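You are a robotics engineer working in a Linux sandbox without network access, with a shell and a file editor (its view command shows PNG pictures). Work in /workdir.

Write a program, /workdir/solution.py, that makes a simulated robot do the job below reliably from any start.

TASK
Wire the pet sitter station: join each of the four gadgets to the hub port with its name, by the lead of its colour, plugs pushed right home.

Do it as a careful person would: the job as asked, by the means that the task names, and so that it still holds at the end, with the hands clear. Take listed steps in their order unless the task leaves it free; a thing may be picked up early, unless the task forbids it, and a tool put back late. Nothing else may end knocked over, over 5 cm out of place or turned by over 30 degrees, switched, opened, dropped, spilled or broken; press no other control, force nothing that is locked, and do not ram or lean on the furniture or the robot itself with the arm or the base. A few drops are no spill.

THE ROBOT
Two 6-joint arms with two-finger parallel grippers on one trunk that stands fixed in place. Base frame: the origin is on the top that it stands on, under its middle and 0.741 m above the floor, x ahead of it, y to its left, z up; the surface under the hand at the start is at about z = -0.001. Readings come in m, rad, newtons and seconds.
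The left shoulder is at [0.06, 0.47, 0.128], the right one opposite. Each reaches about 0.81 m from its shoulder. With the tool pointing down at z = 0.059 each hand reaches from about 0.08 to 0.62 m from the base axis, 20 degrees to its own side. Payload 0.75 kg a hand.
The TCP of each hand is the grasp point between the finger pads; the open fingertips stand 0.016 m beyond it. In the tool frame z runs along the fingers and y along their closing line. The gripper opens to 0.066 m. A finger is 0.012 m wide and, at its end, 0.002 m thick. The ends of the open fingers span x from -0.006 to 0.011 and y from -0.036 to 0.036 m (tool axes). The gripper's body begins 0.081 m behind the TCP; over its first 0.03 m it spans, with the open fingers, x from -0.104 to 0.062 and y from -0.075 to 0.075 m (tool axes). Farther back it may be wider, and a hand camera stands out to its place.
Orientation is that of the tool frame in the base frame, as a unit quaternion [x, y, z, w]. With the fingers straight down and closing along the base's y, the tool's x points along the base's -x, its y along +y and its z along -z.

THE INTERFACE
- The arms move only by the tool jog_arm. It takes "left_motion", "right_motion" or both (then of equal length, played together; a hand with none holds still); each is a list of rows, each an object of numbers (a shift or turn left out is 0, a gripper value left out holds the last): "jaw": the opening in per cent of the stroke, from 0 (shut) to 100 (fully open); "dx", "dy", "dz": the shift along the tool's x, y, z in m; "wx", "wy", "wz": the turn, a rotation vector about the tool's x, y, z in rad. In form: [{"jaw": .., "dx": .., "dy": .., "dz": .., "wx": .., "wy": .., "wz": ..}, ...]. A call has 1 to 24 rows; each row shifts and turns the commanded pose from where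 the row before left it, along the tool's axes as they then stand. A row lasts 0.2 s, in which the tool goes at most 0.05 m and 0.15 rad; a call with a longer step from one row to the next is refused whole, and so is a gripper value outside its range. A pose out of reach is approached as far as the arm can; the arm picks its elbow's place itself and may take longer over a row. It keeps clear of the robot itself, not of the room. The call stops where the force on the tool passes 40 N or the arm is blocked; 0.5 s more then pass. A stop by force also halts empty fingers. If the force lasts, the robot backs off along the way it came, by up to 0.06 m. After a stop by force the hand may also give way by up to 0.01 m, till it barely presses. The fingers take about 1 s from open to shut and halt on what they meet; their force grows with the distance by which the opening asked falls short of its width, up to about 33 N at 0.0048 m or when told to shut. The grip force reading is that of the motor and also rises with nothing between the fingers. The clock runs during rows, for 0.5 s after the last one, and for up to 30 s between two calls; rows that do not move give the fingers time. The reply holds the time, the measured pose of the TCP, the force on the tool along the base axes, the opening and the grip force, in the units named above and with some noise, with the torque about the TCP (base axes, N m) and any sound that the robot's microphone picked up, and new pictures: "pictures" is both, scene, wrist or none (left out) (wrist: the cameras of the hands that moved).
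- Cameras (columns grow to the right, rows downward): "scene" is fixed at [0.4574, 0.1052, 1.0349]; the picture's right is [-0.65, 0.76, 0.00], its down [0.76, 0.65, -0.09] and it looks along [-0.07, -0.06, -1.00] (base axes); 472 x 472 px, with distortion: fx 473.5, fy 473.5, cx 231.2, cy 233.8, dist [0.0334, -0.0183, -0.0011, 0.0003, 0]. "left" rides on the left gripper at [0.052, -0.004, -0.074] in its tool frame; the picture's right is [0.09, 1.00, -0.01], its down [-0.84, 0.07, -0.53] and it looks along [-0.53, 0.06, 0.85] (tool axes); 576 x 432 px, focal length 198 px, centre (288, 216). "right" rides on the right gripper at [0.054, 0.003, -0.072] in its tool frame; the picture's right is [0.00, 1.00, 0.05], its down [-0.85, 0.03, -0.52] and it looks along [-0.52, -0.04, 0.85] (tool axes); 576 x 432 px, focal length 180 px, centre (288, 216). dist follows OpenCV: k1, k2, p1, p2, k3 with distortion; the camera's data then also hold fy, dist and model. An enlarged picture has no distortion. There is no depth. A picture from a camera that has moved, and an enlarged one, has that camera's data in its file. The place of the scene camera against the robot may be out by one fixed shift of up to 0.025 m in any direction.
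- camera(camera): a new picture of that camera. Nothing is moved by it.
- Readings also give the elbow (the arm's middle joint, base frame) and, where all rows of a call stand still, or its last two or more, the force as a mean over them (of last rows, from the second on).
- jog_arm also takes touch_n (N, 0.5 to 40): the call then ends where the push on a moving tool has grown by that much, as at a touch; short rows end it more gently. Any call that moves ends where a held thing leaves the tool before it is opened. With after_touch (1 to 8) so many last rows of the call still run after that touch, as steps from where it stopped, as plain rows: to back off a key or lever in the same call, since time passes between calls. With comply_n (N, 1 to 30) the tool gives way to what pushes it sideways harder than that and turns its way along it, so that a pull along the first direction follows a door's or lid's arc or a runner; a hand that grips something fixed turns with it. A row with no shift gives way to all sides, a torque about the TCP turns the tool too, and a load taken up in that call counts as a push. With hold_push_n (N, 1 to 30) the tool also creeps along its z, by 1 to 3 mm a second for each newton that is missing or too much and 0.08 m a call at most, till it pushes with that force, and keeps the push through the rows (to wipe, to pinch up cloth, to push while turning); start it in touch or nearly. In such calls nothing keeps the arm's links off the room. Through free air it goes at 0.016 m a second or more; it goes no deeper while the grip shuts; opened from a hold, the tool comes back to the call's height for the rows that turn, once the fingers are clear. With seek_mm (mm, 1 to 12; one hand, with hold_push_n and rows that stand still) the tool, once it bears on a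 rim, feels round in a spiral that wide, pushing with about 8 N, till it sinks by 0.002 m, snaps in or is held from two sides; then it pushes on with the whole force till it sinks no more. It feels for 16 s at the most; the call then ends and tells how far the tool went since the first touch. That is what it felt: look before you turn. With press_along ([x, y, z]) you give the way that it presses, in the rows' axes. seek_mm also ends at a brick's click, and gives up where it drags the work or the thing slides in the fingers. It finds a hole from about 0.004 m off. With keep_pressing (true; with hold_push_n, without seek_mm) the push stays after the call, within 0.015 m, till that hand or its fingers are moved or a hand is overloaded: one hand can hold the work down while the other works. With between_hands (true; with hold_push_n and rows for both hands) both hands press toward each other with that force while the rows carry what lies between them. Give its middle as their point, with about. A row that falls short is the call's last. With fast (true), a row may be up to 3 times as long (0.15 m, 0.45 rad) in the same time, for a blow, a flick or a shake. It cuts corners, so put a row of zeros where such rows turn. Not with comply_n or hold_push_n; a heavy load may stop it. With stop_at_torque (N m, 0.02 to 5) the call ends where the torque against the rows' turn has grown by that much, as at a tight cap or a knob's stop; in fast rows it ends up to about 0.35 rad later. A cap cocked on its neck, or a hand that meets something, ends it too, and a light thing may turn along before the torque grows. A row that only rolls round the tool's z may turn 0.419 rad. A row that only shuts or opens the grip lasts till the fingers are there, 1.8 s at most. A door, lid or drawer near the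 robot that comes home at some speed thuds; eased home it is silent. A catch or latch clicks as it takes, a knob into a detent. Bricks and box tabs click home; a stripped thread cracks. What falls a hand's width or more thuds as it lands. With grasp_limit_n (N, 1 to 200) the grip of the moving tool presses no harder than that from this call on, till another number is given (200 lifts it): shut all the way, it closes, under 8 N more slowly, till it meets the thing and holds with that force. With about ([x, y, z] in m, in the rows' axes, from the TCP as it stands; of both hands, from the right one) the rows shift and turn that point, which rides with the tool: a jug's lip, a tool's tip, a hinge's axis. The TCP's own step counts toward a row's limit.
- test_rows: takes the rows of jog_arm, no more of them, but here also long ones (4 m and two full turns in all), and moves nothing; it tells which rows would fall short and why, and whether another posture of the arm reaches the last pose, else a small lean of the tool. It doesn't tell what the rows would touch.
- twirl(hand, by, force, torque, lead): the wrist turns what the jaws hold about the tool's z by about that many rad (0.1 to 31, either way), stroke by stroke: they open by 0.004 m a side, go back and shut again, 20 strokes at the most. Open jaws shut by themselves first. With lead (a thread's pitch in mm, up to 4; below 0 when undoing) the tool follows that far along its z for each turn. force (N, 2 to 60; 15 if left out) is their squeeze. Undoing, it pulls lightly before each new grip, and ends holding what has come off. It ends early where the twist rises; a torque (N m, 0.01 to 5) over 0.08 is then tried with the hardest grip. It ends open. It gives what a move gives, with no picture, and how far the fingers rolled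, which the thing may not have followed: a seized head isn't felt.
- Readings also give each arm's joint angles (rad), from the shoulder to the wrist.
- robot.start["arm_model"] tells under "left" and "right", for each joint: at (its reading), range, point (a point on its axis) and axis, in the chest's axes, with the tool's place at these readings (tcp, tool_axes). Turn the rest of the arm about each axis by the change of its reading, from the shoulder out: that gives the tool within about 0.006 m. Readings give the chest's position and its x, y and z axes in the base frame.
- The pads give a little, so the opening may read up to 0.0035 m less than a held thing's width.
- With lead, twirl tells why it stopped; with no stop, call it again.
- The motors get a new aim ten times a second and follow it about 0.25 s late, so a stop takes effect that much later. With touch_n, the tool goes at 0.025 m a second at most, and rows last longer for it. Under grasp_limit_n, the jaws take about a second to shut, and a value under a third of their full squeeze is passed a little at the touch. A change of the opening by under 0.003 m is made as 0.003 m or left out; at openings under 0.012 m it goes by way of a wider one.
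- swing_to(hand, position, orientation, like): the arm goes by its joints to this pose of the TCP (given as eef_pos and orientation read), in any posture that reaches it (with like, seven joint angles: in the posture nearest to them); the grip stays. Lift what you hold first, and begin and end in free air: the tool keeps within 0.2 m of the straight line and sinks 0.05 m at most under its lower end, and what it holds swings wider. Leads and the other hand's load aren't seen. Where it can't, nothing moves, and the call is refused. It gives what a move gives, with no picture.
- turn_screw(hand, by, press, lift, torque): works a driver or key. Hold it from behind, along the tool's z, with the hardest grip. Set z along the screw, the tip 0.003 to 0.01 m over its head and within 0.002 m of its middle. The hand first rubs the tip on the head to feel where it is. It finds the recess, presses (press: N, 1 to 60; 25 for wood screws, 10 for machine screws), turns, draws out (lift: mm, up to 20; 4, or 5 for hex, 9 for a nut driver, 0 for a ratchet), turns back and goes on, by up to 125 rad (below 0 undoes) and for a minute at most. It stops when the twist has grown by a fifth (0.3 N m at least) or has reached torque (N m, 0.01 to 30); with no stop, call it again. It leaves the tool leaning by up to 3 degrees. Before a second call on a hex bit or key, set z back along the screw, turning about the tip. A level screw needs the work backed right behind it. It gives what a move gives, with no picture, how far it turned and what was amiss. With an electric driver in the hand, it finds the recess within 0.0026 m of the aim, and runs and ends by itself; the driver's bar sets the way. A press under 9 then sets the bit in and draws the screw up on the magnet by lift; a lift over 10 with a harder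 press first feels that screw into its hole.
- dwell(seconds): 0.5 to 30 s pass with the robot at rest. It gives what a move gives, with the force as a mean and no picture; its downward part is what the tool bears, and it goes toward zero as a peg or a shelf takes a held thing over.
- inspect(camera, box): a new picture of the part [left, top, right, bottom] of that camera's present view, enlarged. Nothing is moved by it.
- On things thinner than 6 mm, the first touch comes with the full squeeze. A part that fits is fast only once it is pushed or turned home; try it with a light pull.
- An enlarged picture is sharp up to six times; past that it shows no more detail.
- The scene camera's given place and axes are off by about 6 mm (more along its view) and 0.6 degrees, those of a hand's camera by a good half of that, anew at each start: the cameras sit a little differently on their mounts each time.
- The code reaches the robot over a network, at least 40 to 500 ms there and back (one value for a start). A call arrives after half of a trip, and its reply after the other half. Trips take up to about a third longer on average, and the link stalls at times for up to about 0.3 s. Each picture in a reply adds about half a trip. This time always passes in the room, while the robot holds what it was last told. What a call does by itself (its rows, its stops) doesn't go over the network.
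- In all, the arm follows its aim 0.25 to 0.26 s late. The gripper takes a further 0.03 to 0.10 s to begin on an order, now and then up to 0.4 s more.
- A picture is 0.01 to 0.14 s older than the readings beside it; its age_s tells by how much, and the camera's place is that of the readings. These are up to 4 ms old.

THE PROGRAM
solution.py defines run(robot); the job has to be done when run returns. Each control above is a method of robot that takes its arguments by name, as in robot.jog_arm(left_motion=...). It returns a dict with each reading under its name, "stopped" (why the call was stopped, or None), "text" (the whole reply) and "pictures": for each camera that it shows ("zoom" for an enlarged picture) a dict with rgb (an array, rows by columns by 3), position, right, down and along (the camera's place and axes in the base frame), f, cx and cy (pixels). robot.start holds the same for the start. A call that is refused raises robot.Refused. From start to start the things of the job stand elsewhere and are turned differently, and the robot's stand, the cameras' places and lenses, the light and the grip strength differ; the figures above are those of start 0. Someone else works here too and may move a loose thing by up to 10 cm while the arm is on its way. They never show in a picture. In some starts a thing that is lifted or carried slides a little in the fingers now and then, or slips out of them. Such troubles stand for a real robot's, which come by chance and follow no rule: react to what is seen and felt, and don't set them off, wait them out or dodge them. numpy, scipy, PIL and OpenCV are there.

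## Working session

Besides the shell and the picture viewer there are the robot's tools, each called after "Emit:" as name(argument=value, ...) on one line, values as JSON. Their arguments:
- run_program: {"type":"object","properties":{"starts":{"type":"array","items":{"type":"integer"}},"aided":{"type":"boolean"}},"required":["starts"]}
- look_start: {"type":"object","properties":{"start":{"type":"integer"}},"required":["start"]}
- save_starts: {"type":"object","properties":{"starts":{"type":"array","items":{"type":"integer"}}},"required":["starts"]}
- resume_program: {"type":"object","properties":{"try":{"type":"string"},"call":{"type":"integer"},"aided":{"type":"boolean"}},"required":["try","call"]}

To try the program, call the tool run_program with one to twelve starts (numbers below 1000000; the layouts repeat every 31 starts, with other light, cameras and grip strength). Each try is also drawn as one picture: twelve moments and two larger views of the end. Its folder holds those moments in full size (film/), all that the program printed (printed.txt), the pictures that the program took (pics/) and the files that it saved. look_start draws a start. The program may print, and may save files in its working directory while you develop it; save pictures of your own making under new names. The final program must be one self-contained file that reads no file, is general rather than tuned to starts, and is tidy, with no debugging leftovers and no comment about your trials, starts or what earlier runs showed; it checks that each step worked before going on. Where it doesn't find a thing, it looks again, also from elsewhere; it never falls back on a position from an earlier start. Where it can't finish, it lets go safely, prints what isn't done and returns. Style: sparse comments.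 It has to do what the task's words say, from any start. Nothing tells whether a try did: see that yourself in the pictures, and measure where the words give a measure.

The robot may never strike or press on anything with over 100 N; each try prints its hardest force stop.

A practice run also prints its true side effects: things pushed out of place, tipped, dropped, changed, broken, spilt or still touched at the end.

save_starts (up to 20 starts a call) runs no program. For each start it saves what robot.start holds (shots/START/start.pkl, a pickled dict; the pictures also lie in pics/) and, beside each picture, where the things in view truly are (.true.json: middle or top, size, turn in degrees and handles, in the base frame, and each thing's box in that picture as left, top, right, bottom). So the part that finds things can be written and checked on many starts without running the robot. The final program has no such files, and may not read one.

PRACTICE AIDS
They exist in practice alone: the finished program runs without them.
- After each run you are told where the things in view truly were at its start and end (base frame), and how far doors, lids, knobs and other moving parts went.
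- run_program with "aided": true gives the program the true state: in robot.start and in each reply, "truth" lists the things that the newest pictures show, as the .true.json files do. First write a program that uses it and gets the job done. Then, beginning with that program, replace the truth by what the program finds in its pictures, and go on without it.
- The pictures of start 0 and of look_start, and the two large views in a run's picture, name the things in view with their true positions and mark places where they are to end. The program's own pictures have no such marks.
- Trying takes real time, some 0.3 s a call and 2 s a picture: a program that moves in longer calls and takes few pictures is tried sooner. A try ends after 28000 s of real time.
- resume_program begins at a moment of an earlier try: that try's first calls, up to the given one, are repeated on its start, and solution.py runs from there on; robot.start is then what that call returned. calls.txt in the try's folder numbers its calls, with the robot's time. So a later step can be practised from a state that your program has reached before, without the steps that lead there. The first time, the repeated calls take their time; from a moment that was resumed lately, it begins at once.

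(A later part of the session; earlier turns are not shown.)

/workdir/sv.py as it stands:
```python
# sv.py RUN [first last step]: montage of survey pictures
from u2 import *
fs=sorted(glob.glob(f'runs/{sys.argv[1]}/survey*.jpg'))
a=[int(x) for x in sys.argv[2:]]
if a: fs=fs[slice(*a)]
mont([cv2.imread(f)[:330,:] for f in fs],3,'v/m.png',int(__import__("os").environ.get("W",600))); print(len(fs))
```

Emit:
run_program(starts=[19,27,8,40,15,17,23,29,11,14,41,18])

```text
start 19: the program ran to its end; ended at 1553 s after 940 calls; force stops 2, the hardest at 42 N; side effects: sitter speaker lead a is still touched; picture: runs/021_start19/film.png
truly, at the start (base frame, m): green lead middle [0.65, -0.223, 0.004]; green plug middle [0.588, -0.318, 0.008], turned 149.0 degrees; green plug middle [0.528, -0.232, 0.008], turned 120.0 degrees; black lead middle [0.615, -0.061, 0.004]; black plug middle [0.523, -0.118, 0.008], turned 57.0 degrees; black plug middle [0.515, -0.022, 0.008], turned 124.0 degrees; blue lead middle [0.689, 0.159, 0.003]; blue plug middle [0.586, 0.075, 0.008], turned 100.0 degrees; blue plug middle [0.578, 0.22, 0.008], turned 87.0 degrees; red lead middle [0.584, 0.355, 0.004]; red plug middle [0.508, 0.268, 0.008], turned 105.0 degrees; red plug middle [0.453, 0.426, 0.008], turned 74.0 degrees; pet sitter station middle [0.43, 0.026, 0.059], turned 94.0 degrees; wiring board middle [0.55, 0.034, -0.004], turned 94.0 degrees
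truly, at the end (base frame, m): green lead middle [0.573, -0.142, 0.015]; green plug middle [0.502, -0.26, 0.032], turned 104.0 degrees; green plug middle [0.453, -0.045, 0.04], turned 92.0 degrees; black lead middle [0.533, 0.263, 0.019]; black plug middle [0.448, 0.141, 0.04], turned 94.0 degrees; black plug middle [0.438, 0.38, 0.04], turned 91.0 degrees; blue lead middle [0.546, -0.017, 0.025]; blue plug middle [0.457, -0.143, 0.04], turned 95.0 degrees; blue plug middle [0.448, 0.095, 0.04], turned 90.0 degrees; red lead middle [0.548, 0.237, 0.018]; red plug middle [0.446, 0.185, 0.039], turned 91.0 degrees; red plug middle [0.442, 0.278, 0.04], turned 92.0 degrees; wiring board middle [0.548, 0.035, -0.004], turned 94.0 degrees; pet sitter station middle [0.389, 0.116, 0.059], turned 92.0 degrees
Trying again: left arm stopped: stopped in row 6 (left hand): the force on the tool passed its limit at 41 N (the readings are from after the stop); the commanded pose is now the measured one.
Trying again: right arm stopped: stopped in row 7 (left hand): the force on the tool passed its limit at 42 N (the readings are from after the stop); the commanded pose is now the measured one.
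Trying again: the green plug sits askew in the fingers.
Trying again: the green plug sits askew in the fingers.
Trying again: the green plug sits askew in the fingers.
Trying again: the green plug sits askew in the fingers.
Trying again: the green plug sits askew in the fingers.
Trying again: the green plug sits askew in the fingers.
Not done: the green lead is not in the hub's SPEAKER port.

start 27: the program ran to its end; ended at 1842 s after 1074 calls; force stops 0; side effects: none; picture: runs/021_start27/film.png
truly, at the start (base frame, m): green lead middle [0.705, -0.255, 0.01]; green plug middle [0.616, -0.335, 0.014], turned 65.0 degrees; green plug middle [0.603, -0.185, 0.014], turned 123.0 degrees; black lead middle [0.627, -0.027, 0.01]; black plug middle [0.525, -0.14, 0.014], turned 117.0 degrees; black plug middle [0.574, -0.03, 0.014], turned 159.0 degrees; blue lead middle [0.624, 0.105, 0.012]; blue plug middle [0.538, 0.028, 0.015], turned 63.0 degrees; blue plug middle [0.516, 0.218, 0.014], turned 66.0 degrees; red lead middle [0.556, 0.386, 0.01]; red plug middle [0.509, 0.261, 0.014], turned 141.0 degrees; red plug middle [0.432, 0.418, 0.014], turned 134.0 degrees; pet sitter station middle [0.411, 0.009, 0.063], turned 101.0 degrees; wiring board middle [0.529, 0.031, 0.002], turned 101.0 degrees
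truly, at the end (base frame, m): green lead middle [0.569, -0.105, 0.034]; green plug middle [0.479, -0.032, 0.045], turned 101.0 degrees; green plug middle [0.497, -0.122, 0.045], turned 102.0 degrees; black lead middle [0.53, 0.183, 0.025]; black plug middle [0.463, 0.053, 0.044], turned 104.0 degrees; black plug middle [0.416, 0.278, 0.044], turned 100.0 degrees; blue lead middle [0.581, -0.077, 0.027]; blue plug middle [0.47, 0.01, 0.045], turned -79.0 degrees; blue plug middle [0.517, -0.216, 0.045], turned -78.0 degrees; red lead middle [0.54, 0.163, 0.025]; red plug middle [0.454, 0.095, 0.044], turned 101.0 degrees; red plug middle [0.436, 0.182, 0.045], turned 102.0 degrees
Trying again: no clean grip on the blue plug.
Trying again: no clean grip on the blue plug.
Trying again: no clean grip on the blue plug.
All four leads are plugged in.

start 8: the program did not end by itself; ended at 1198 s after 632 calls; force stops 0; side effects: none; picture: runs/021_start8/film.png
truly, at the start (base frame, m): green lead middle [0.658, -0.194, 0.007]; green plug middle [0.59, -0.307, 0.011], turned 106.0 degrees; green plug middle [0.546, -0.18, 0.011], turned 140.0 degrees; black lead middle [0.638, 0.027, 0.007]; black plug middle [0.521, -0.05, 0.011], turned 107.0 degrees; black plug middle [0.543, 0.077, 0.011], turned 91.0 degrees; blue lead middle [0.618, 0.172, 0.007]; blue plug middle [0.511, 0.144, 0.011], turned 71.0 degrees; blue plug middle [0.509, 0.232, 0.011], turned 82.0 degrees; red lead middle [0.571, 0.41, 0.007]; red plug middle [0.506, 0.31, 0.011], turned 105.0 degrees; red plug middle [0.438, 0.462, 0.011], turned 78.0 degrees; pet sitter station middle [0.401, 0.072, 0.062], turned 98.0 degrees; wiring board middle [0.52, 0.089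, -0.001], turned 98.0 degrees
truly, at the end (base frame, m): green lead middle [0.59, -0.135, 0.013]; green plug middle [0.523, -0.221, 0.011], turned 97.0 degrees; green plug middle [0.451, -0.088, 0.043], turned 98.0 degrees; black lead middle [0.485, 0.205, 0.024]; black plug middle [0.425, 0.097, 0.042], turned 98.0 degrees; black plug middle [0.387, 0.336, 0.043], turned 96.0 degrees; blue lead middle [0.526, -0.026, 0.021]; blue plug middle [0.467, -0.186, 0.043], turned 100.0 degrees; blue plug middle [0.449, 0.074, 0.015], turned 115.0 degrees; red lead middle [0.55, 0.384, 0.007]; red plug middle [0.471, 0.254, 0.011], turned 120.0 degrees; red plug middle [0.437, 0.463, 0.011], turned 87.0 degrees
Trying again: no clean grip on the blue plug.
Trying again: no clean grip on the blue plug.
Trying again: no clean grip on the blue plug.
Trying again: no clean grip on the blue plug.
Trying again: no clean grip on the blue plug.

start 40: the program ran to its end; ended at 1501 s after 841 calls; force stops 2, the hardest at 40 N; side effects: none; picture: runs/021_start40/film.png
truly, at the start (base frame, m): green lead middle [0.676, -0.176, 0.004]; green plug middle [0.551, -0.227, 0.008], turned 75.0 degrees; green plug middle [0.592, -0.103, 0.008], turned 86.0 degrees; black lead middle [0.607, 0.026, 0.004]; black plug middle [0.522, -0.023, 0.008], turned 56.0 degrees; black plug middle [0.499, 0.128, 0.008], turned 80.0 degrees; blue lead middle [0.549, 0.259, 0.004]; blue plug middle [0.488, 0.148, 0.008], turned 104.0 degrees; blue plug middle [0.444, 0.269, 0.008], turned 163.0 degrees; red lead middle [0.567, 0.463, 0.003]; red plug middle [0.475, 0.364, 0.008], turned 161.0 degrees; red plug middle [0.488, 0.503, 0.008], turned 109.0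 degrees; pet sitter station middle [0.384, 0.096, 0.06], turned 100.0 degrees; wiring board middle [0.502, 0.118, -0.004], turned 100.0 degrees
truly, at the end (base frame, m): green lead middle [0.604, -0.108, 0.011]; green plug middle [0.561, -0.223, 0.008], turned 100.0 degrees; green plug middle [0.46, -0.067, 0.04], turned 102.0 degrees; black lead middle [0.48, 0.257, 0.021]; black plug middle [0.418, 0.119, 0.04], turned 104.0 degrees; black plug middle [0.366, 0.357, 0.04], turned 101.0 degrees; blue lead middle [0.542, -0.023, 0.024]; blue plug middle [0.478, -0.165, 0.04], turned 104.0 degrees; blue plug middle [0.426, 0.073, 0.04], turned 100.0 degrees; red lead middle [0.502, 0.224, 0.019]; red plug middle [0.408, 0.163, 0.04], turned 102.0 degrees; red plug middle [0.388, 0.256, 0.04], turned 102.0 degrees; pet sitter station middle [0.363, 0.083, 0.06], turned 102.0 degrees; wiring board middle [0.5, 0.118, -0.004], turned 100.0 degrees
Trying again: right arm stopped: stopped in row 6 (right hand): the force on the tool passed its limit at 40 N (the readings are from after the stop); the commanded pose is now the measured one.
Trying again: the green plug does not show in the fingers.
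Trying again: the green plug is not where it was.
Trying again: the blue plug does not show in the fingers.
Trying again: the green plug sits askew in the fingers.
Trying again: the green plug sits askew in the fingers.
Trying again: the green plug sits askew in the fingers.
Trying again: the green plug is not where it was.
Not done: the green lead is not in the gadget's SPEAKER port.
Not done: the green lead is not in the hub's SPEAKER port.

start 15: the program ran to its end; ended at 1445 s after 901 calls; force stops 0; side effects: none; picture: runs/021_start15/film.png
truly, at the start (base frame, m): green lead middle [0.605, -0.299, 0.01]; green plug middle [0.508, -0.368, 0.014], turned 78.0 degrees; green plug middle [0.501, -0.26, 0.014], turned 123.0 degrees; black lead middle [0.629, -0.068, 0.01]; black plug middle [0.504, -0.111, 0.014], turned 76.0 degrees; black plug middle [0.551, -0.034, 0.014], turned 123.0 degrees; blue lead middle [0.603, 0.107, 0.01]; blue plug middle [0.475, 0.059, 0.014], turned 107.0 degrees; blue plug middle [0.515, 0.151, 0.014], turned 94.0 degrees; red lead middle [0.596, 0.352, 0.01]; red plug middle [0.501, 0.253, 0.014], turned 92.0 degrees; red plug middle [0.488, 0.436, 0.014], turned 96.0 degrees; pet sitter station middle [0.39, 0.033, 0.067], turned 92.0 degrees; wiring board middle [0.51, 0.037, 0.003], turned 92.0 degrees
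truly, at the end (base frame, m): green lead middle [0.551, -0.104, 0.029]; green plug middle [0.459, -0.042, 0.047], turned 91.0 degrees; green plug middle [0.461, -0.14, 0.047], turned 92.0 degrees; black lead middle [0.547, 0.175, 0.028]; black plug middle [0.46, 0.051, 0.047], turned 93.0 degrees; black plug middle [0.453, 0.295, 0.047], turned 90.0 degrees; blue lead middle [0.553, -0.116, 0.029]; blue plug middle [0.464, -0.241, 0.047], turned 93.0 degrees; blue plug middle [0.458, 0.003, 0.047], turned 89.0 degrees; red lead middle [0.56, 0.152, 0.026]; red plug middle [0.458, 0.095, 0.047], turned 91.0 degrees; red plug middle [0.456, 0.191, 0.047], turned 92.0 degrees
Trying again: the black plug does not show in the fingers.
Trying again: the port does not show.
All four leads are plugged in.

start 17: the program ran to its end; ended at 2113 s after 1076 calls; force stops 0; side effects: none; picture: runs/021_start17/film.png
truly, at the start (base frame, m): green lead middle [0.594, -0.263, 0.004]; green plug middle [0.455, -0.307, 0.009], turned 97.0 degrees; green plug middle [0.518, -0.224, 0.009], turned 84.0 degrees; black lead middle [0.644, -0.04, 0.004]; black plug middle [0.556, -0.12, 0.009], turned 60.0 degrees; black plug middle [0.539, 0.048, 0.009], turned 96.0 degrees; blue lead middle [0.655, 0.144, 0.004]; blue plug middle [0.542, 0.085, 0.009], turned 63.0 degrees; blue plug middle [0.573, 0.26, 0.009], turned 73.0 degrees; red lead middle [0.625, 0.391, 0.004]; red plug middle [0.552, 0.3, 0.009], turned 115.0 degrees; red plug middle [0.492, 0.441, 0.009], turned 78.0 degrees; pet sitter station middle [0.405, 0.071, 0.061], turned 90.0 degrees; wiring board middle [0.525, 0.07, -0.003], turned 90.0 degrees
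truly, at the end (base frame, m): green lead middle [0.518, -0.068, 0.024]; green plug middle [0.431, 0.002, 0.041], turned 89.0 degrees; green plug middle [0.43, -0.096, 0.041], turned 90.0 degrees; black lead middle [0.504, 0.202, 0.015]; black plug middle [0.436, 0.34, 0.041], turned 87.0 degrees; blue lead middle [0.466, -0.041, 0.031]; blue plug middle [0.43, -0.197, 0.041], turned -88.0 degrees; blue plug middle [0.461, 0.039, 0.011], turned 90.0 degrees; red lead middle [0.489, 0.166, 0.024]; red plug middle [0.434, 0.141, 0.042], turned 90.0 degrees; red plug middle [0.435, 0.235, 0.041], turned 86.0 degrees; wiring board middle [0.523, 0.07, -0.003], turned 90.0 degrees; pet sitter station middle [0.372, 0.072, 0.061], turned 90.0 degrees
Trying again: the port does not show.
Trying again: no clean grip on the blue plug.
Trying again: no clean grip on the blue plug.
Trying again: the blue plug slipped out.
Trying again: no clean grip on the blue plug.
Trying again: the blue plug does not show in the fingers.
Trying again: no clean grip on the blue plug.
Trying again: no clean grip on the blue plug.
Not done: the blue lead is not in the hub's CAMERA port.

start 23: the program ran to its end; ended at 2497 s after 1367 calls; force stops 2, the hardest at 40 N; side effects: sitter station is still touched; picture: runs/021_start23/film.png
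truly, at the start (base frame, m): green lead middle [0.581, -0.308, 0.004]; green plug middle [0.511, -0.357, 0.008], turned 95.0 degrees; green plug middle [0.443, -0.294, 0.008], turned 85.0 degrees; black lead middle [0.59, -0.158, 0.004]; black plug middle [0.458, -0.175, 0.008], turned 66.0 degrees; black plug middle [0.545, -0.034, 0.008], turned 33.0 degrees; blue lead middle [0.636, 0.073, 0.004]; blue plug middle [0.5, 0.015, 0.008], turned 103.0 degrees; blue plug middle [0.562, 0.137, 0.008], turned 65.0 degrees; red lead middle [0.658, 0.269, 0.004]; red plug middle [0.591, 0.194, 0.008], turned 108.0 degrees; red plug middle [0.528, 0.314, 0.008], turned 59.0 degrees; pet sitter station middle [0.409, -0.003, 0.058], turned 83.0 degrees; wiring board middle [0.528, -0.019, -0.004], turned 83.0 degrees
truly, at the end (base frame, m): green lead middle [0.466, -0.142, 0.038]; green plug middle [0.385, -0.067, 0.045], turned 79.0 degrees; green plug middle [0.368, -0.159, 0.044], turned 80.0 degrees; black lead middle [0.514, 0.119, 0.034]; black plug middle [0.403, 0.02, 0.046], turned 79.0 degrees; black plug middle [0.445, 0.251, 0.047], turned 79.0 degrees; blue lead middle [0.471, -0.198, 0.032]; blue plug middle [0.443, -0.087, 0.012], turned 94.0 degrees; red lead middle [0.521, 0.093, 0.03]; red plug middle [0.411, 0.063, 0.046], turned 79.0 degrees; red plug middle [0.427, 0.153, 0.047], turned 80.0 degrees; pet sitter station middle [0.339, 0.009, 0.056], turned 80.0 degrees; wiring board middle [0.526, -0.019, -0.004], turned 83.0 degrees
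Trying again: the black plug does not go in.
Trying again: right arm stopped: stopped in row 5 (right hand): the force on the tool passed its limit at 40 N (the readings are from after the stop); the commanded pose is now the measured one.
Trying again: the blue plug is not where it was.
Trying again: the blue lead caught.
Trying again: the blue plug sits askew in the fingers.
Trying again: the blue plug does not go in.
Trying again: the blue plug is not where it was.
Trying again: right arm stopped: stopped in row 11 (right hand): the force on the tool passed its limit at 40 N (the readings are from after the stop); the commanded pose is now the measured one.
Not done: the blue lead is not in the hub's CAMERA port.

start 29: the program ran to its end; ended at 1981 s after 1141 calls; force stops 1, the hardest at 43 N; side effects: none; picture: runs/021_start29/film.png
truly, at the start (base frame, m): green lead middle [0.646, -0.324, 0.008]; green plug middle [0.549, -0.36, 0.013], turned 97.0 degrees; green plug middle [0.529, -0.284, 0.013], turned 78.0 degrees; black lead middle [0.595, -0.144, 0.009]; black plug middle [0.481, -0.174, 0.013], turned 83.0 degrees; black plug middle [0.497, -0.078, 0.013], turned 70.0 degrees; blue lead middle [0.637, 0.084, 0.009]; blue plug middle [0.551, 0.0, 0.013], turned 111.0 degrees; blue plug middle [0.513, 0.148, 0.013], turned 66.0 degrees; red lead middle [0.666, 0.288, 0.009]; red plug middle [0.572, 0.236, 0.013], turned 97.0 degrees; red plug middle [0.546, 0.314, 0.013], turned 97.0 degrees; pet sitter station middle [0.411, 0.003, 0.064], turned 85.0 degrees; wiring board middle [0.531, -0.007, 0.001], turned 85.0 degrees
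truly, at the end (base frame, m): green lead middle [0.481, -0.094, 0.022]; green plug middle [0.431, -0.069, 0.045], turned 87.0 degrees; green plug middle [0.423, -0.166, 0.045], turned 86.0 degrees; black lead middle [0.54, 0.133, 0.025]; black plug middle [0.44, 0.021, 0.045], turned 87.0 degrees; black plug middle [0.46, 0.262, 0.045], turned 83.0 degrees; blue lead middle [0.531, -0.195, 0.017]; blue plug middle [0.416, -0.266, 0.045], turned 87.0 degrees; blue plug middle [0.451, -0.063, 0.013], turned 57.0 degrees; red lead middle [0.553, 0.102, 0.024]; red plug middle [0.444, 0.066, 0.045], turned 85.0 degrees; red plug middle [0.452, 0.16, 0.045], turned 86.0 degrees; pet sitter station middle [0.378, 0.003, 0.064], turned 85.0 degrees; wiring board middle [0.529, -0.006, 0.001], turned 85.0 degrees
Trying again: right arm stopped: stopped in row 5 (left hand): the force on the tool passed its limit at 43 N (the readings are from after the stop); the commanded pose is now the measured one.
Trying again: the blue lead caught.
Trying again: the blue plug sits askew in the fingers.
Trying again: the blue plug sits askew in the fingers.
Trying again: the blue plug does not go in.
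Trying again: no clean grip on the blue plug.
Trying again: no clean grip on the blue plug.
Trying again: no clean grip on the blue plug.
Not done: the blue lead is not in the hub's CAMERA port.

start 11: the program ran to its end; ended at 1225 s after 720 calls; force stops 0; side effects: none; picture: runs/021_start11/film.png
truly, at the start (base frame, m): green lead middle [0.618, -0.254, 0.01]; green plug middle [0.535, -0.282, 0.014], turned 35.0 degrees; green plug middle [0.514, -0.161, 0.014], turned 49.0 degrees; black lead middle [0.601, -0.014, 0.01]; black plug middle [0.534, -0.044, 0.014], turned 41.0 degrees; black plug middle [0.486, 0.086, 0.014], turned 72.0 degrees; blue lead middle [0.581, 0.154, 0.01]; blue plug middle [0.467, 0.118, 0.014], turned 87.0 degrees; blue plug middle [0.482, 0.22, 0.014], turned 62.0 degrees; red lead middle [0.543, 0.419, 0.01]; red plug middle [0.451, 0.321, 0.014], turned 100.0 degrees; red plug middle [0.47, 0.415, 0.014], turned 157.0 degrees; pet sitter station middle [0.357, 0.076, 0.064], turned 95.0 degrees; wiring board middle [0.476, 0.087, 0.002], turned 95.0 degrees
truly, at the end (base frame, m): green lead middle [0.516, -0.044, 0.03]; green plug middle [0.426, 0.018, 0.045], turned 94.0 degrees; green plug middle [0.434, -0.075, 0.045], turned 96.0 degrees; black lead middle [0.5, 0.23, 0.026]; black plug middle [0.42, 0.106, 0.045], turned 96.0 degrees; black plug middle [0.399, 0.339, 0.045], turned 93.0 degrees; blue lead middle [0.525, -0.044, 0.026]; blue plug middle [0.443, -0.171, 0.045], turned 96.0 degrees; blue plug middle [0.422, 0.061, 0.045], turned 93.0 degrees; red lead middle [0.515, 0.205, 0.024]; red plug middle [0.417, 0.148, 0.044], turned 91.0 degrees; red plug middle [0.408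, 0.241, 0.045], turned 96.0 degrees
Trying again: no clean grip on the blue plug.
All four leads are plugged in.

start 14: the program ran to its end; ended at 2005 s after 1029 calls; force stops 0; side effects: none; picture: runs/021_start14/film.png
truly, at the start (base frame, m): green lead middle [0.519, -0.269, 0.003]; green plug middle [0.425, -0.288, 0.007], turned 78.0 degrees; green plug middle [0.401, -0.229, 0.007], turned 82.0 degrees; black lead middle [0.495, -0.07, 0.003]; black plug middle [0.369, -0.109, 0.007], turned 66.0 degrees; black plug middle [0.432, 0.004, 0.007], turned 116.0 degrees; blue lead middle [0.531, 0.154, 0.002]; blue plug middle [0.427, 0.098, 0.007], turned 69.0 degrees; blue plug middle [0.428, 0.227, 0.007], turned 89.0 degrees; red lead middle [0.435, 0.394, 0.003]; red plug middle [0.358, 0.269, 0.007], turned 135.0 degrees; red plug middle [0.331, 0.427, 0.007], turned 125.0 degrees; pet sitter station middle [0.264, 0.047, 0.056], turned 93.0 degrees; wiring board middle [0.384, 0.053, -0.005], turned 93.0 degrees
truly, at the end (base frame, m): green lead middle [0.4, -0.094, 0.023]; green plug middle [0.317, -0.014, 0.037], turned 92.0 degrees; green plug middle [0.321, -0.106, 0.037], turned 93.0 degrees; black lead middle [0.391, 0.165, 0.021]; black plug middle [0.315, 0.071, 0.037], turned 90.0 degrees; black plug middle [0.305, 0.301, 0.037], turned 89.0 degrees; blue lead middle [0.394, -0.051, 0.022]; blue plug middle [0.326, -0.201, 0.037], turned 95.0 degrees; blue plug middle [0.316, 0.03, 0.038], turned 95.0 degrees; red lead middle [0.415, 0.161, 0.017]; red plug middle [0.313, 0.115, 0.037], turned 92.0 degrees; red plug middle [0.309, 0.205, 0.037], turned 94.0 degrees
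Trying again: the black plug does not go in.
Trying again: the black plug does not go in.
All four leads are plugged in.

start 41: the program ran to its end; ended at 2441 s after 1229 calls; force stops 1, the hardest at 40 N; side effects: none; picture: runs/021_start41/film.png
truly, at the start (base frame, m): green lead middle [0.542, -0.204, 0.011]; green plug middle [0.467, -0.296, 0.015], turned 94.0 degrees; green plug middle [0.423, -0.197, 0.015], turned 121.0 degrees; black lead middle [0.508, -0.005, 0.011]; black plug middle [0.386, -0.051, 0.015], turned 95.0 degrees; black plug middle [0.421, 0.072, 0.015], turned 77.0 degrees; blue lead middle [0.532, 0.205, 0.011]; blue plug middle [0.438, 0.129, 0.015], turned 132.0 degrees; blue plug middle [0.421, 0.244, 0.015], turned 87.0 degrees; red lead middle [0.53, 0.378, 0.011]; red plug middle [0.409, 0.276, 0.015], turned 124.0 degrees; red plug middle [0.452, 0.455, 0.015], turned 97.0 degrees; pet sitter station middle [0.281, 0.068, 0.066], turned 91.0 degrees; wiring board middle [0.401, 0.07, 0.004], turned 91.0 degrees
truly, at the end (base frame, m): green lead middle [0.489, -0.155, 0.02]; green plug middle [0.461, -0.294, 0.015], turned 123.0 degrees; green plug middle [0.338, -0.094, 0.047], turned 91.0 degrees; black lead middle [0.424, 0.21, 0.028]; black plug middle [0.337, 0.092, 0.047], turned 92.0 degrees; black plug middle [0.333, 0.331, 0.047], turned 89.0 degrees; blue lead middle [0.386, -0.074, 0.025]; blue plug middle [0.34, -0.194, 0.048], turned -90.0 degrees; blue plug middle [0.336, 0.046, 0.047], turned -91.0 degrees; red lead middle [0.44, 0.181, 0.026]; red plug middle [0.337, 0.136, 0.047], turned 89.0 degrees; red plug middle [0.335, 0.23, 0.047], turned 91.0 degrees;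 tea towel middle [0.659, -0.694, 0.141], its own corners [[0.827, -0.805, 0.139], [0.826, -0.8, 0.141], [0.819, -0.802, 0.142], [0.814, -0.801, 0.144]], 27% lying open
Trying again: no clean grip on the blue plug.
Trying again: left arm stopped: stopped in row 11 (left hand): the arm was blocked (hand on something outside); the commanded pose is now the measured one.
Trying again: right arm stopped: stopped in row 7 (right hand): the force on the tool passed its limit at 40 N (the readings are from after the stop); the commanded pose is now the measured one.
Not done: the green lead is not in the hub's SPEAKER port.

start 18: the program ran to its end; ended at 1320 s after 748 calls; force stops 0; side effects: none; picture: runs/021_start18/film.png
truly, at the start (base frame, m): green lead middle [0.516, -0.218, 0.003]; green plug middle [0.428, -0.33, 0.007], turned 134.0 degrees; green plug middle [0.419, -0.193, 0.007], turned 137.0 degrees; black lead middle [0.561, -0.124, 0.005]; black plug middle [0.46, -0.11, 0.008], turned 36.0 degrees; black plug middle [0.503, -0.005, 0.007], turned 39.0 degrees; blue lead middle [0.573, 0.09, 0.003]; blue plug middle [0.447, 0.028, 0.007], turned 99.0 degrees; blue plug middle [0.487, 0.181, 0.007], turned 70.0 degrees; red lead middle [0.572, 0.292, 0.003]; red plug middle [0.47, 0.239, 0.007], turned 74.0 degrees; red plug middle [0.472, 0.394, 0.007], turned 61.0 degrees; pet sitter station middle [0.365, 0.039, 0.057], turned 87.0 degrees; wiring board middle [0.484, 0.033, -0.004], turned 87.0 degrees
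truly, at the end (base frame, m): green lead middle [0.494, -0.111, 0.023]; green plug middle [0.417, -0.026, 0.038], turned 86.0 degrees; green plug middle [0.412, -0.118, 0.038], turned 87.0 degrees; black lead middle [0.523, 0.171, 0.018]; black plug middle [0.425, 0.061, 0.038], turned 89.0 degrees; black plug middle [0.438, 0.292, 0.038], turned 84.0 degrees; blue lead middle [0.507, -0.102, 0.02]; blue plug middle [0.407, -0.213, 0.038], turned 88.0 degrees; blue plug middle [0.42, 0.017, 0.038], turned 85.0 degrees; red lead middle [0.532, 0.144, 0.018]; red plug middle [0.427, 0.103, 0.038], turned 85.0 degrees; red plug middle [0.432, 0.194, 0.038], turned 88.0 degrees
All four leads are plugged in.
```

```bash
cd /workdir; ls runs/021_start8 | head -8; tail -5 runs/021_start8/printed.txt; tail -3 runs/021_start8/calls.txt | cut -c1-300; cat > lb <<'E'
#!/bin/bash
# ./lb RUN [from to]: brief log
./lg "$1" | awk -v a=${2:-0} -v b=${3:-99999} '$1=="##" || ($1>=a && $1<=b)' | grep -v -E " laid | face 0| bearings" | sed -E 's/ push [^ ]+ .* ([0-9p]+:[^ ]+ (True|False))/ push \1/; s/^[0-9]+ (held|line|push|plug|in |withdraw)/\1/' | tr '\n' ';' | sed -E 's/;([0-9]+ ==|##)/\n\1/g; s/ == / /g'; echo
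E
chmod +x lb; ./lb 021_start8; W=450 python3 sv.py 021_start8 4 30; sed -i 's/,3,.v\/m.png/,4,"v\/m.png"+'"'"'/; s/"W",600/"W",480/' sv.py; python3 sv.py 021_start8 4 30
```

```text
calls.txt
film
film.png
log.txt
pics
printed.txt
solution.py
survey00.jpg
Trying again: no clean grip on the blue plug.
Trying again: no clean grip on the blue plug.
Trying again: no clean grip on the blue plug.
Trying again: no clean grip on the blue plug.
Trying again: no clean grip on the blue plug.
630 1197.2 s inspect
631 1197.7 s inspect
632 1198.1 s inspect
## 021_start8
19 shove 29 right [-1 -0.2 0]
35 shove 31 left [-1 -0.1 0]
52 blue3 (106,146,-16) L-4/>(70,97,20);held 0.80 [-2 0 -1 1 0 0] in 26/26 w-1.3 up2[0 1 -1]
80 red5 (112,218,6) L-8/>(70,164,20);held 0.79 [0 0 0 1 -1 -0] in 0/35 w-1.2 up4[-1 0 1]
106 black7 (114,-14,-6) L8x-10/>(42,45,-20);plug 0.65 [0 0 1 -2 0 0];held 0.82 [0 0 0 -2 -6 0] in 0/31 w-1.1 up5[-2 1 1]
135 black7 (42,44,-19) L-8/;held 0.88 [-2 0 1 0 -2 0] in 0/31 w-1.3 up1[-1 0 -1];line1 0.85 [3.8 -0.3 0.2 -0.2 0 0.1] 427;push 13:-9.5* True
191 blue0 (95,61,-28) L8/>(42,-20,-40);held 0.85 [-1 0 0 3 -5 0] in 0/34 w-1.3 up3[0 0 0]
218 blue0 (39,-23,-29) Rr4x18/>(55,-236,20);in 38/26 w-16.8 up3?[3 3 10];235 !! no clean grip on the blue plug
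241 blue0 (16,-7,-14) L-16x-10/x-10>(55,-116,80);in 38/26 w-9.6 up0[8 5 3];260 !! no clean grip on the blue plug
266 blue0 (13,7,-10) L-4/x-18>(30,-80,0);held 0.75 [1 0 2 1 -3 -1] in 26/26 w-1.3 up0[1 -2 2]
298 blue3 (64,104,-11) L-16/>(70,-34,60);held 0.90 [-3 0 0 1 -2 -0] in 0/34 w-1.3 up5[0 0 1]
325 black4 (10,-43,39) L-20/x-10;held 0.85 [-2 0 0 1 0 1] in 0/31 w-1.3 up0[1 0 0];line0 0.82 [3.6 0.4 -0.1 -10 -0.9 -0] 570;push 13:-11.2* True
379 blue3 (53,-2,38) L0z10/x-2;plug 0.84 [0 0 0 4 -10 1];in 38/27 w-11.6 up2[13 0 -1];396 !! no clean grip on the blue plug
402 blue3 (48,-16,47) L-8z-10/x-3;plug 0.91 [1 0 0 -1 -12 0];in 38/27 w-11.2 up4[10 -3 2];420 !! no clean grip on the blue plug
427 blue3 (43,-19,46) L8z-20/;in 38/30 w-13.0 up3[20 -4 -0];444 !! no clean grip on the blue plug
451 green1 (82,-280,40) Rr4/>(55,-320,-20);held 0.92 [-1 0 -1 0 -3 0] in -32/31 w-1.2 up1?[-1 0 -2]
482 green1 (53,-329,16) R-12z-10/x10;held 0.89 [0 0 0 0 0 -0] in 0/33 w-1.2 up0[0 0 1];line1 0.81 [3.8 -0.1 0 9.8 -0.8 0.3] 592;push 10:-13.6* True
537 blue0 (32,-80,5) R4x10/;held 0.76 [-1 0 1 -5 -4 -1] in 26/26 w-0.7 up1[1 -1 1];line2 0.87 [2.4 -0.2 0.3 0.4 0.3 -0.1] 527;push 16:-12.6* True
603 green2 (106,-410,41) Rr0/>(55,-308,0);held 0.90 [-2 0 1 0 -4 0] in 0/31 w-1.2 up0?[2 0 1];
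16
16
```

View /workdir/v/m.png

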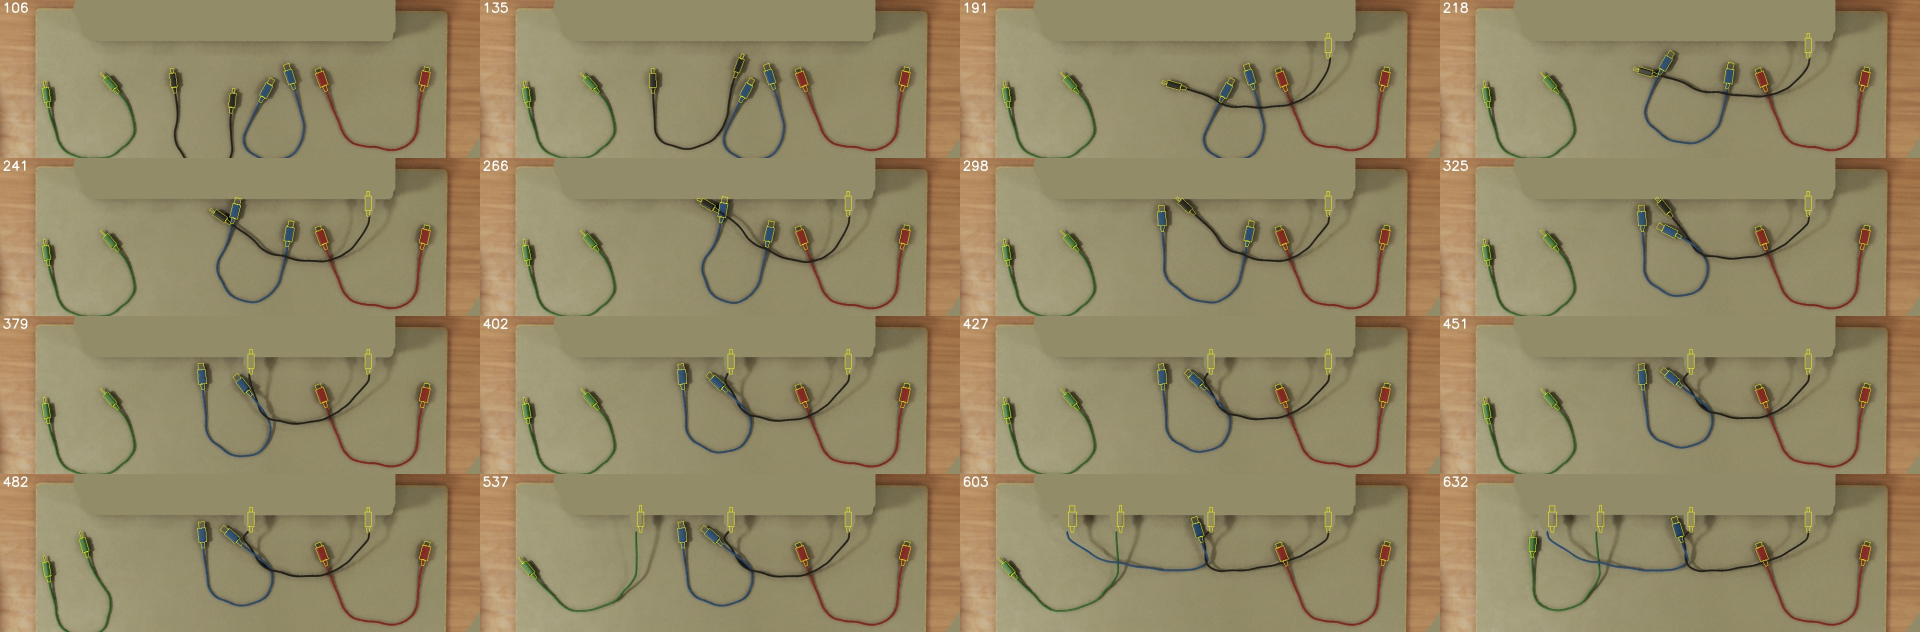

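```bash
cd /workdir && tail -4 runs/021_start8/log.txt | cut -c1-200; cat runs/021_start8/printed.txt | tail -2; ls -la --time-style=full-iso runs/021_start8 | head -8; for s in 19 27 40 15 17 23 29 11 14 41 18; do echo $s $(ls -l --time-style=full-iso runs/021_start$s/log.txt | cut -d' ' -f7 | cut -c1-8) $(grep -c '#route' runs/021_start$s/log.txt); done | tr '\n' ';'; grep -c '#route' runs/021_start8/log.txt; awk '{d=$2-p; p=$2; if(d>14) printf "%s:%.0f ",$1,d}' runs/021_start8/calls.txt; free -m
```

```text
622 #carry 55 0/0 2/7 1/6 3/0
623 face 0.00 [-0.  0.  0.  0. -0. -0.]
625 laid [ 1. -1.  1.  0.  0. -0.] [0. 0. 4.]
632 #survey q0.88 s0.987 [402.1  77.    4.    0.    0.    9.1] [[1.88, 1.54, 1.2], [], [1.86, 1.45, 1.29], [1.92, 1.85, 1.39, 1.08]]
Trying again: no clean grip on the blue plug.
Trying again: no clean grip on the blue plug.
total 2948
drwxr-xr-x  4 agent agent    4096 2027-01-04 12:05:57.673246611 +0000 .
drwxr-xr-x 67 agent agent    4096 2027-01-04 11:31:15.205147056 +0000 ..
-rw-r--r--  1 agent agent   12589 1970-01-01 00:00:00.000000000 +0000 calls.txt
drwxr-xr-x  2 agent agent    4096 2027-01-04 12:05:57.621246608 +0000 film
-rw-r--r--  1 agent agent 1226509 1970-01-01 00:00:00.000000000 +0000 film.png
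-rw-r--r--  1 agent agent   19447 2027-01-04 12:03:15.760179608 +0000 log.txt
drwxr-xr-x  2 agent agent   16384 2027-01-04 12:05:18.777300208 +0000 pics
19 12:16:35 21;27 12:24:38 27;40 12:13:07 22;15 12:15:03 15;17 12:34:11 29;23 12:43:07 25;29 12:31:11 24;11 12:07:51 15;14 12:33:34 21;41 12:29:54 21;18 12:11:46 14;23
               total        used        free      shared  buff/cache   available
Mem:            3984         371        3163          13         684        3612
Swap:              0           0           0
```

```bash
cd /workdir && ./lb 021_start19 | sed 's/stopped in row//; s/(the readings.*one//' | cut -c1-230; python3 sv.py 021_start19 4 24
```

```text
## 021_start19
18 shove 30 right [-1 -0.1 0]
34 shove 36 left [-1 0 0]
54 shove 90 right [-0.1 1 0]
83 blue3 (134,97,-3) L8/>(70,-10,20);held 0.82 [-2 0 0 0 -3 -0] in 0/34 w-1.2 up6[0 0 -0]
111 blue0 (137,-50,3) Lr24x-10/x-10>(90,-80,20);held 0.56 [-3 0 -2 5 0 -2] in 0/34 w-0.8 up3?[2 -1 3]
141 black7 (61,-152,31) Rr28z10/>(90,-164,80);held 0.89 [-5 1 -3 0 0 -1] in 38/27 w-1.3 up0?[4 2 5]
172 black7 (84,-167,74) L-36z20/x15;held 0.84 [-3 0 -2 1 0 -0] in 0/36 w-1.3 up-4?[1 -1 3];line0 0.96 [2.5 -0.4 0 15.5 0.7 0.1] 557;push 10:-4.9 False;228 !! left arm stopped:  6 (left hand): the force on the tool passed its limit
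240 black7 (73,249,-14) L-12z20/x15;held 0.91 [-4 0 0 1 -4 0] in 0/36 w-1.3 up6[1 1 1];line1 0.88 [3 0.2 -0.3 14.8 0.9 -0.1] 493;push 13:-11.1* True
298 black4 (130,-94,80) L-32x-10/x-25;held 0.97 [4 0 0 1 -1 -0] in -10/25 w-1.3 up8[-2 1 3];line0 0.90 [2.6 0.2 0 -25.8 0.6 0.5] 577;push 13:-8.3* True
355 blue3 (71,-12,29) L0/;held 0.85 [-3 0 -2 -1 1 -0] in 26/26 w-1.2 up3[2 0 1];line1 0.89 [2.6 0 -0.3 0 -0.6 0.2] 584;push 10:-12.1* True
412 green1 (69,-359,27) R-12z-20/x30;held 0.82 [2 0 1 0 -2 -0] in -20/36 w-1.3 up3[-2 1 -0];line0 0.84 [2.4 -0.1 0.3 30.7 0 -0.3] 581;push 16:-13.4* True
473 blue0 (85,-63,0) Lr24/x-10>(70,-128,-40);held 0.74 [-2 0 0 0 -1 -0] in 16/26 w-1.2 up3?[2 3 1]
502 blue0 (67,-127,-30) R-4x18/;held 0.87 [-2 0 -2 2 -2 -1] in 26/26 w-1.2 up0[20 -6 2];541 !! right arm stopped:  7 (left hand): the force on the tool passed its limit at 42 N 
559 blue0 (55,-332,49) R-12z-30/x0;held 0.88 [-7 0 -1 0 6 -1] in 38/34 w-1.2 up-1[0 1 -1];line0 0.89 [2.1 -0.2 0.5 0.7 0.2 -0.3] 571;push 13:-12.8* True
612 green2 (133,-452,87) Rr-4/>(55,-332,0);held 0.92 [2 0 1 0 -5 0] in 0/31 w-1.3 up0?[-1 0 -1]
640 green2 (56,-336,8) R0/x30;held 0.86 [-1 0 -1 2 -2 -0] in 26/26 w-1.3 up0[1 -1 -0];654 !! the green plug sits askew in the fingers
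668 green2 (42,-357,13) R0z-10/x30;held 0.86 [-1 0 -1 2 -1 -1] in 26/27 w-1.3 up0[0 0 -1];682 !! the green plug sits askew in the fingers
696 green2 (40,-386,22) R8z-10/x30;held 0.84 [0 0 0 4 -4 -1] in 26/27 w-1.3 up0[0 0 -1];711 !! the green plug sits askew in the fingers
725 red5 (64,146,8) L-8/;held 0.89 [-1 0 0 1 1 -0] in 0/35 w-1.2 up2[1 -1 0];line1 0.77 [2.1 0.1 0 -0.6 0.2 0.3] 527;push 13:-8.8* True
785 red6 (17,314,-25) Lr-8x-10/>(42,148,0);held 0.82 [-1 0 0 4 -2 1] in 0/35 w-0.8 up-1?[0 4 4]
816 red6 (39,149,9) L-8/;held 0.90 [1 0 0 0 -2 -0] in 0/35 w-1.2 up2[0 0 1];line0 0.85 [3.3 0.1 0.3 0 0.2 -0.1] 494;push 10:-8.8* True
869 green2 (55,-334,3) R0/x30;held 0.86 [-1 0 0 2 -2 -1] in -10/31 w-1.3 up0[0 0 0];885 !! the green plug sits askew in the fingers
899 green2 (42,-359,12) R0z-10/x30;held 0.86 [0 0 0 1 -3 -1] in 26/27 w-1.3 up0[-1 0 0];914 !! the green plug sits askew in the fingers
928 green2 (43,-388,23) R24z-10/x15;held 0.96 [1 0 2 2 -10 -2] in 0/33 w-1.3 up-2?[0 0 -0];940 !! the green plug sits askew in the fingers;
20
```

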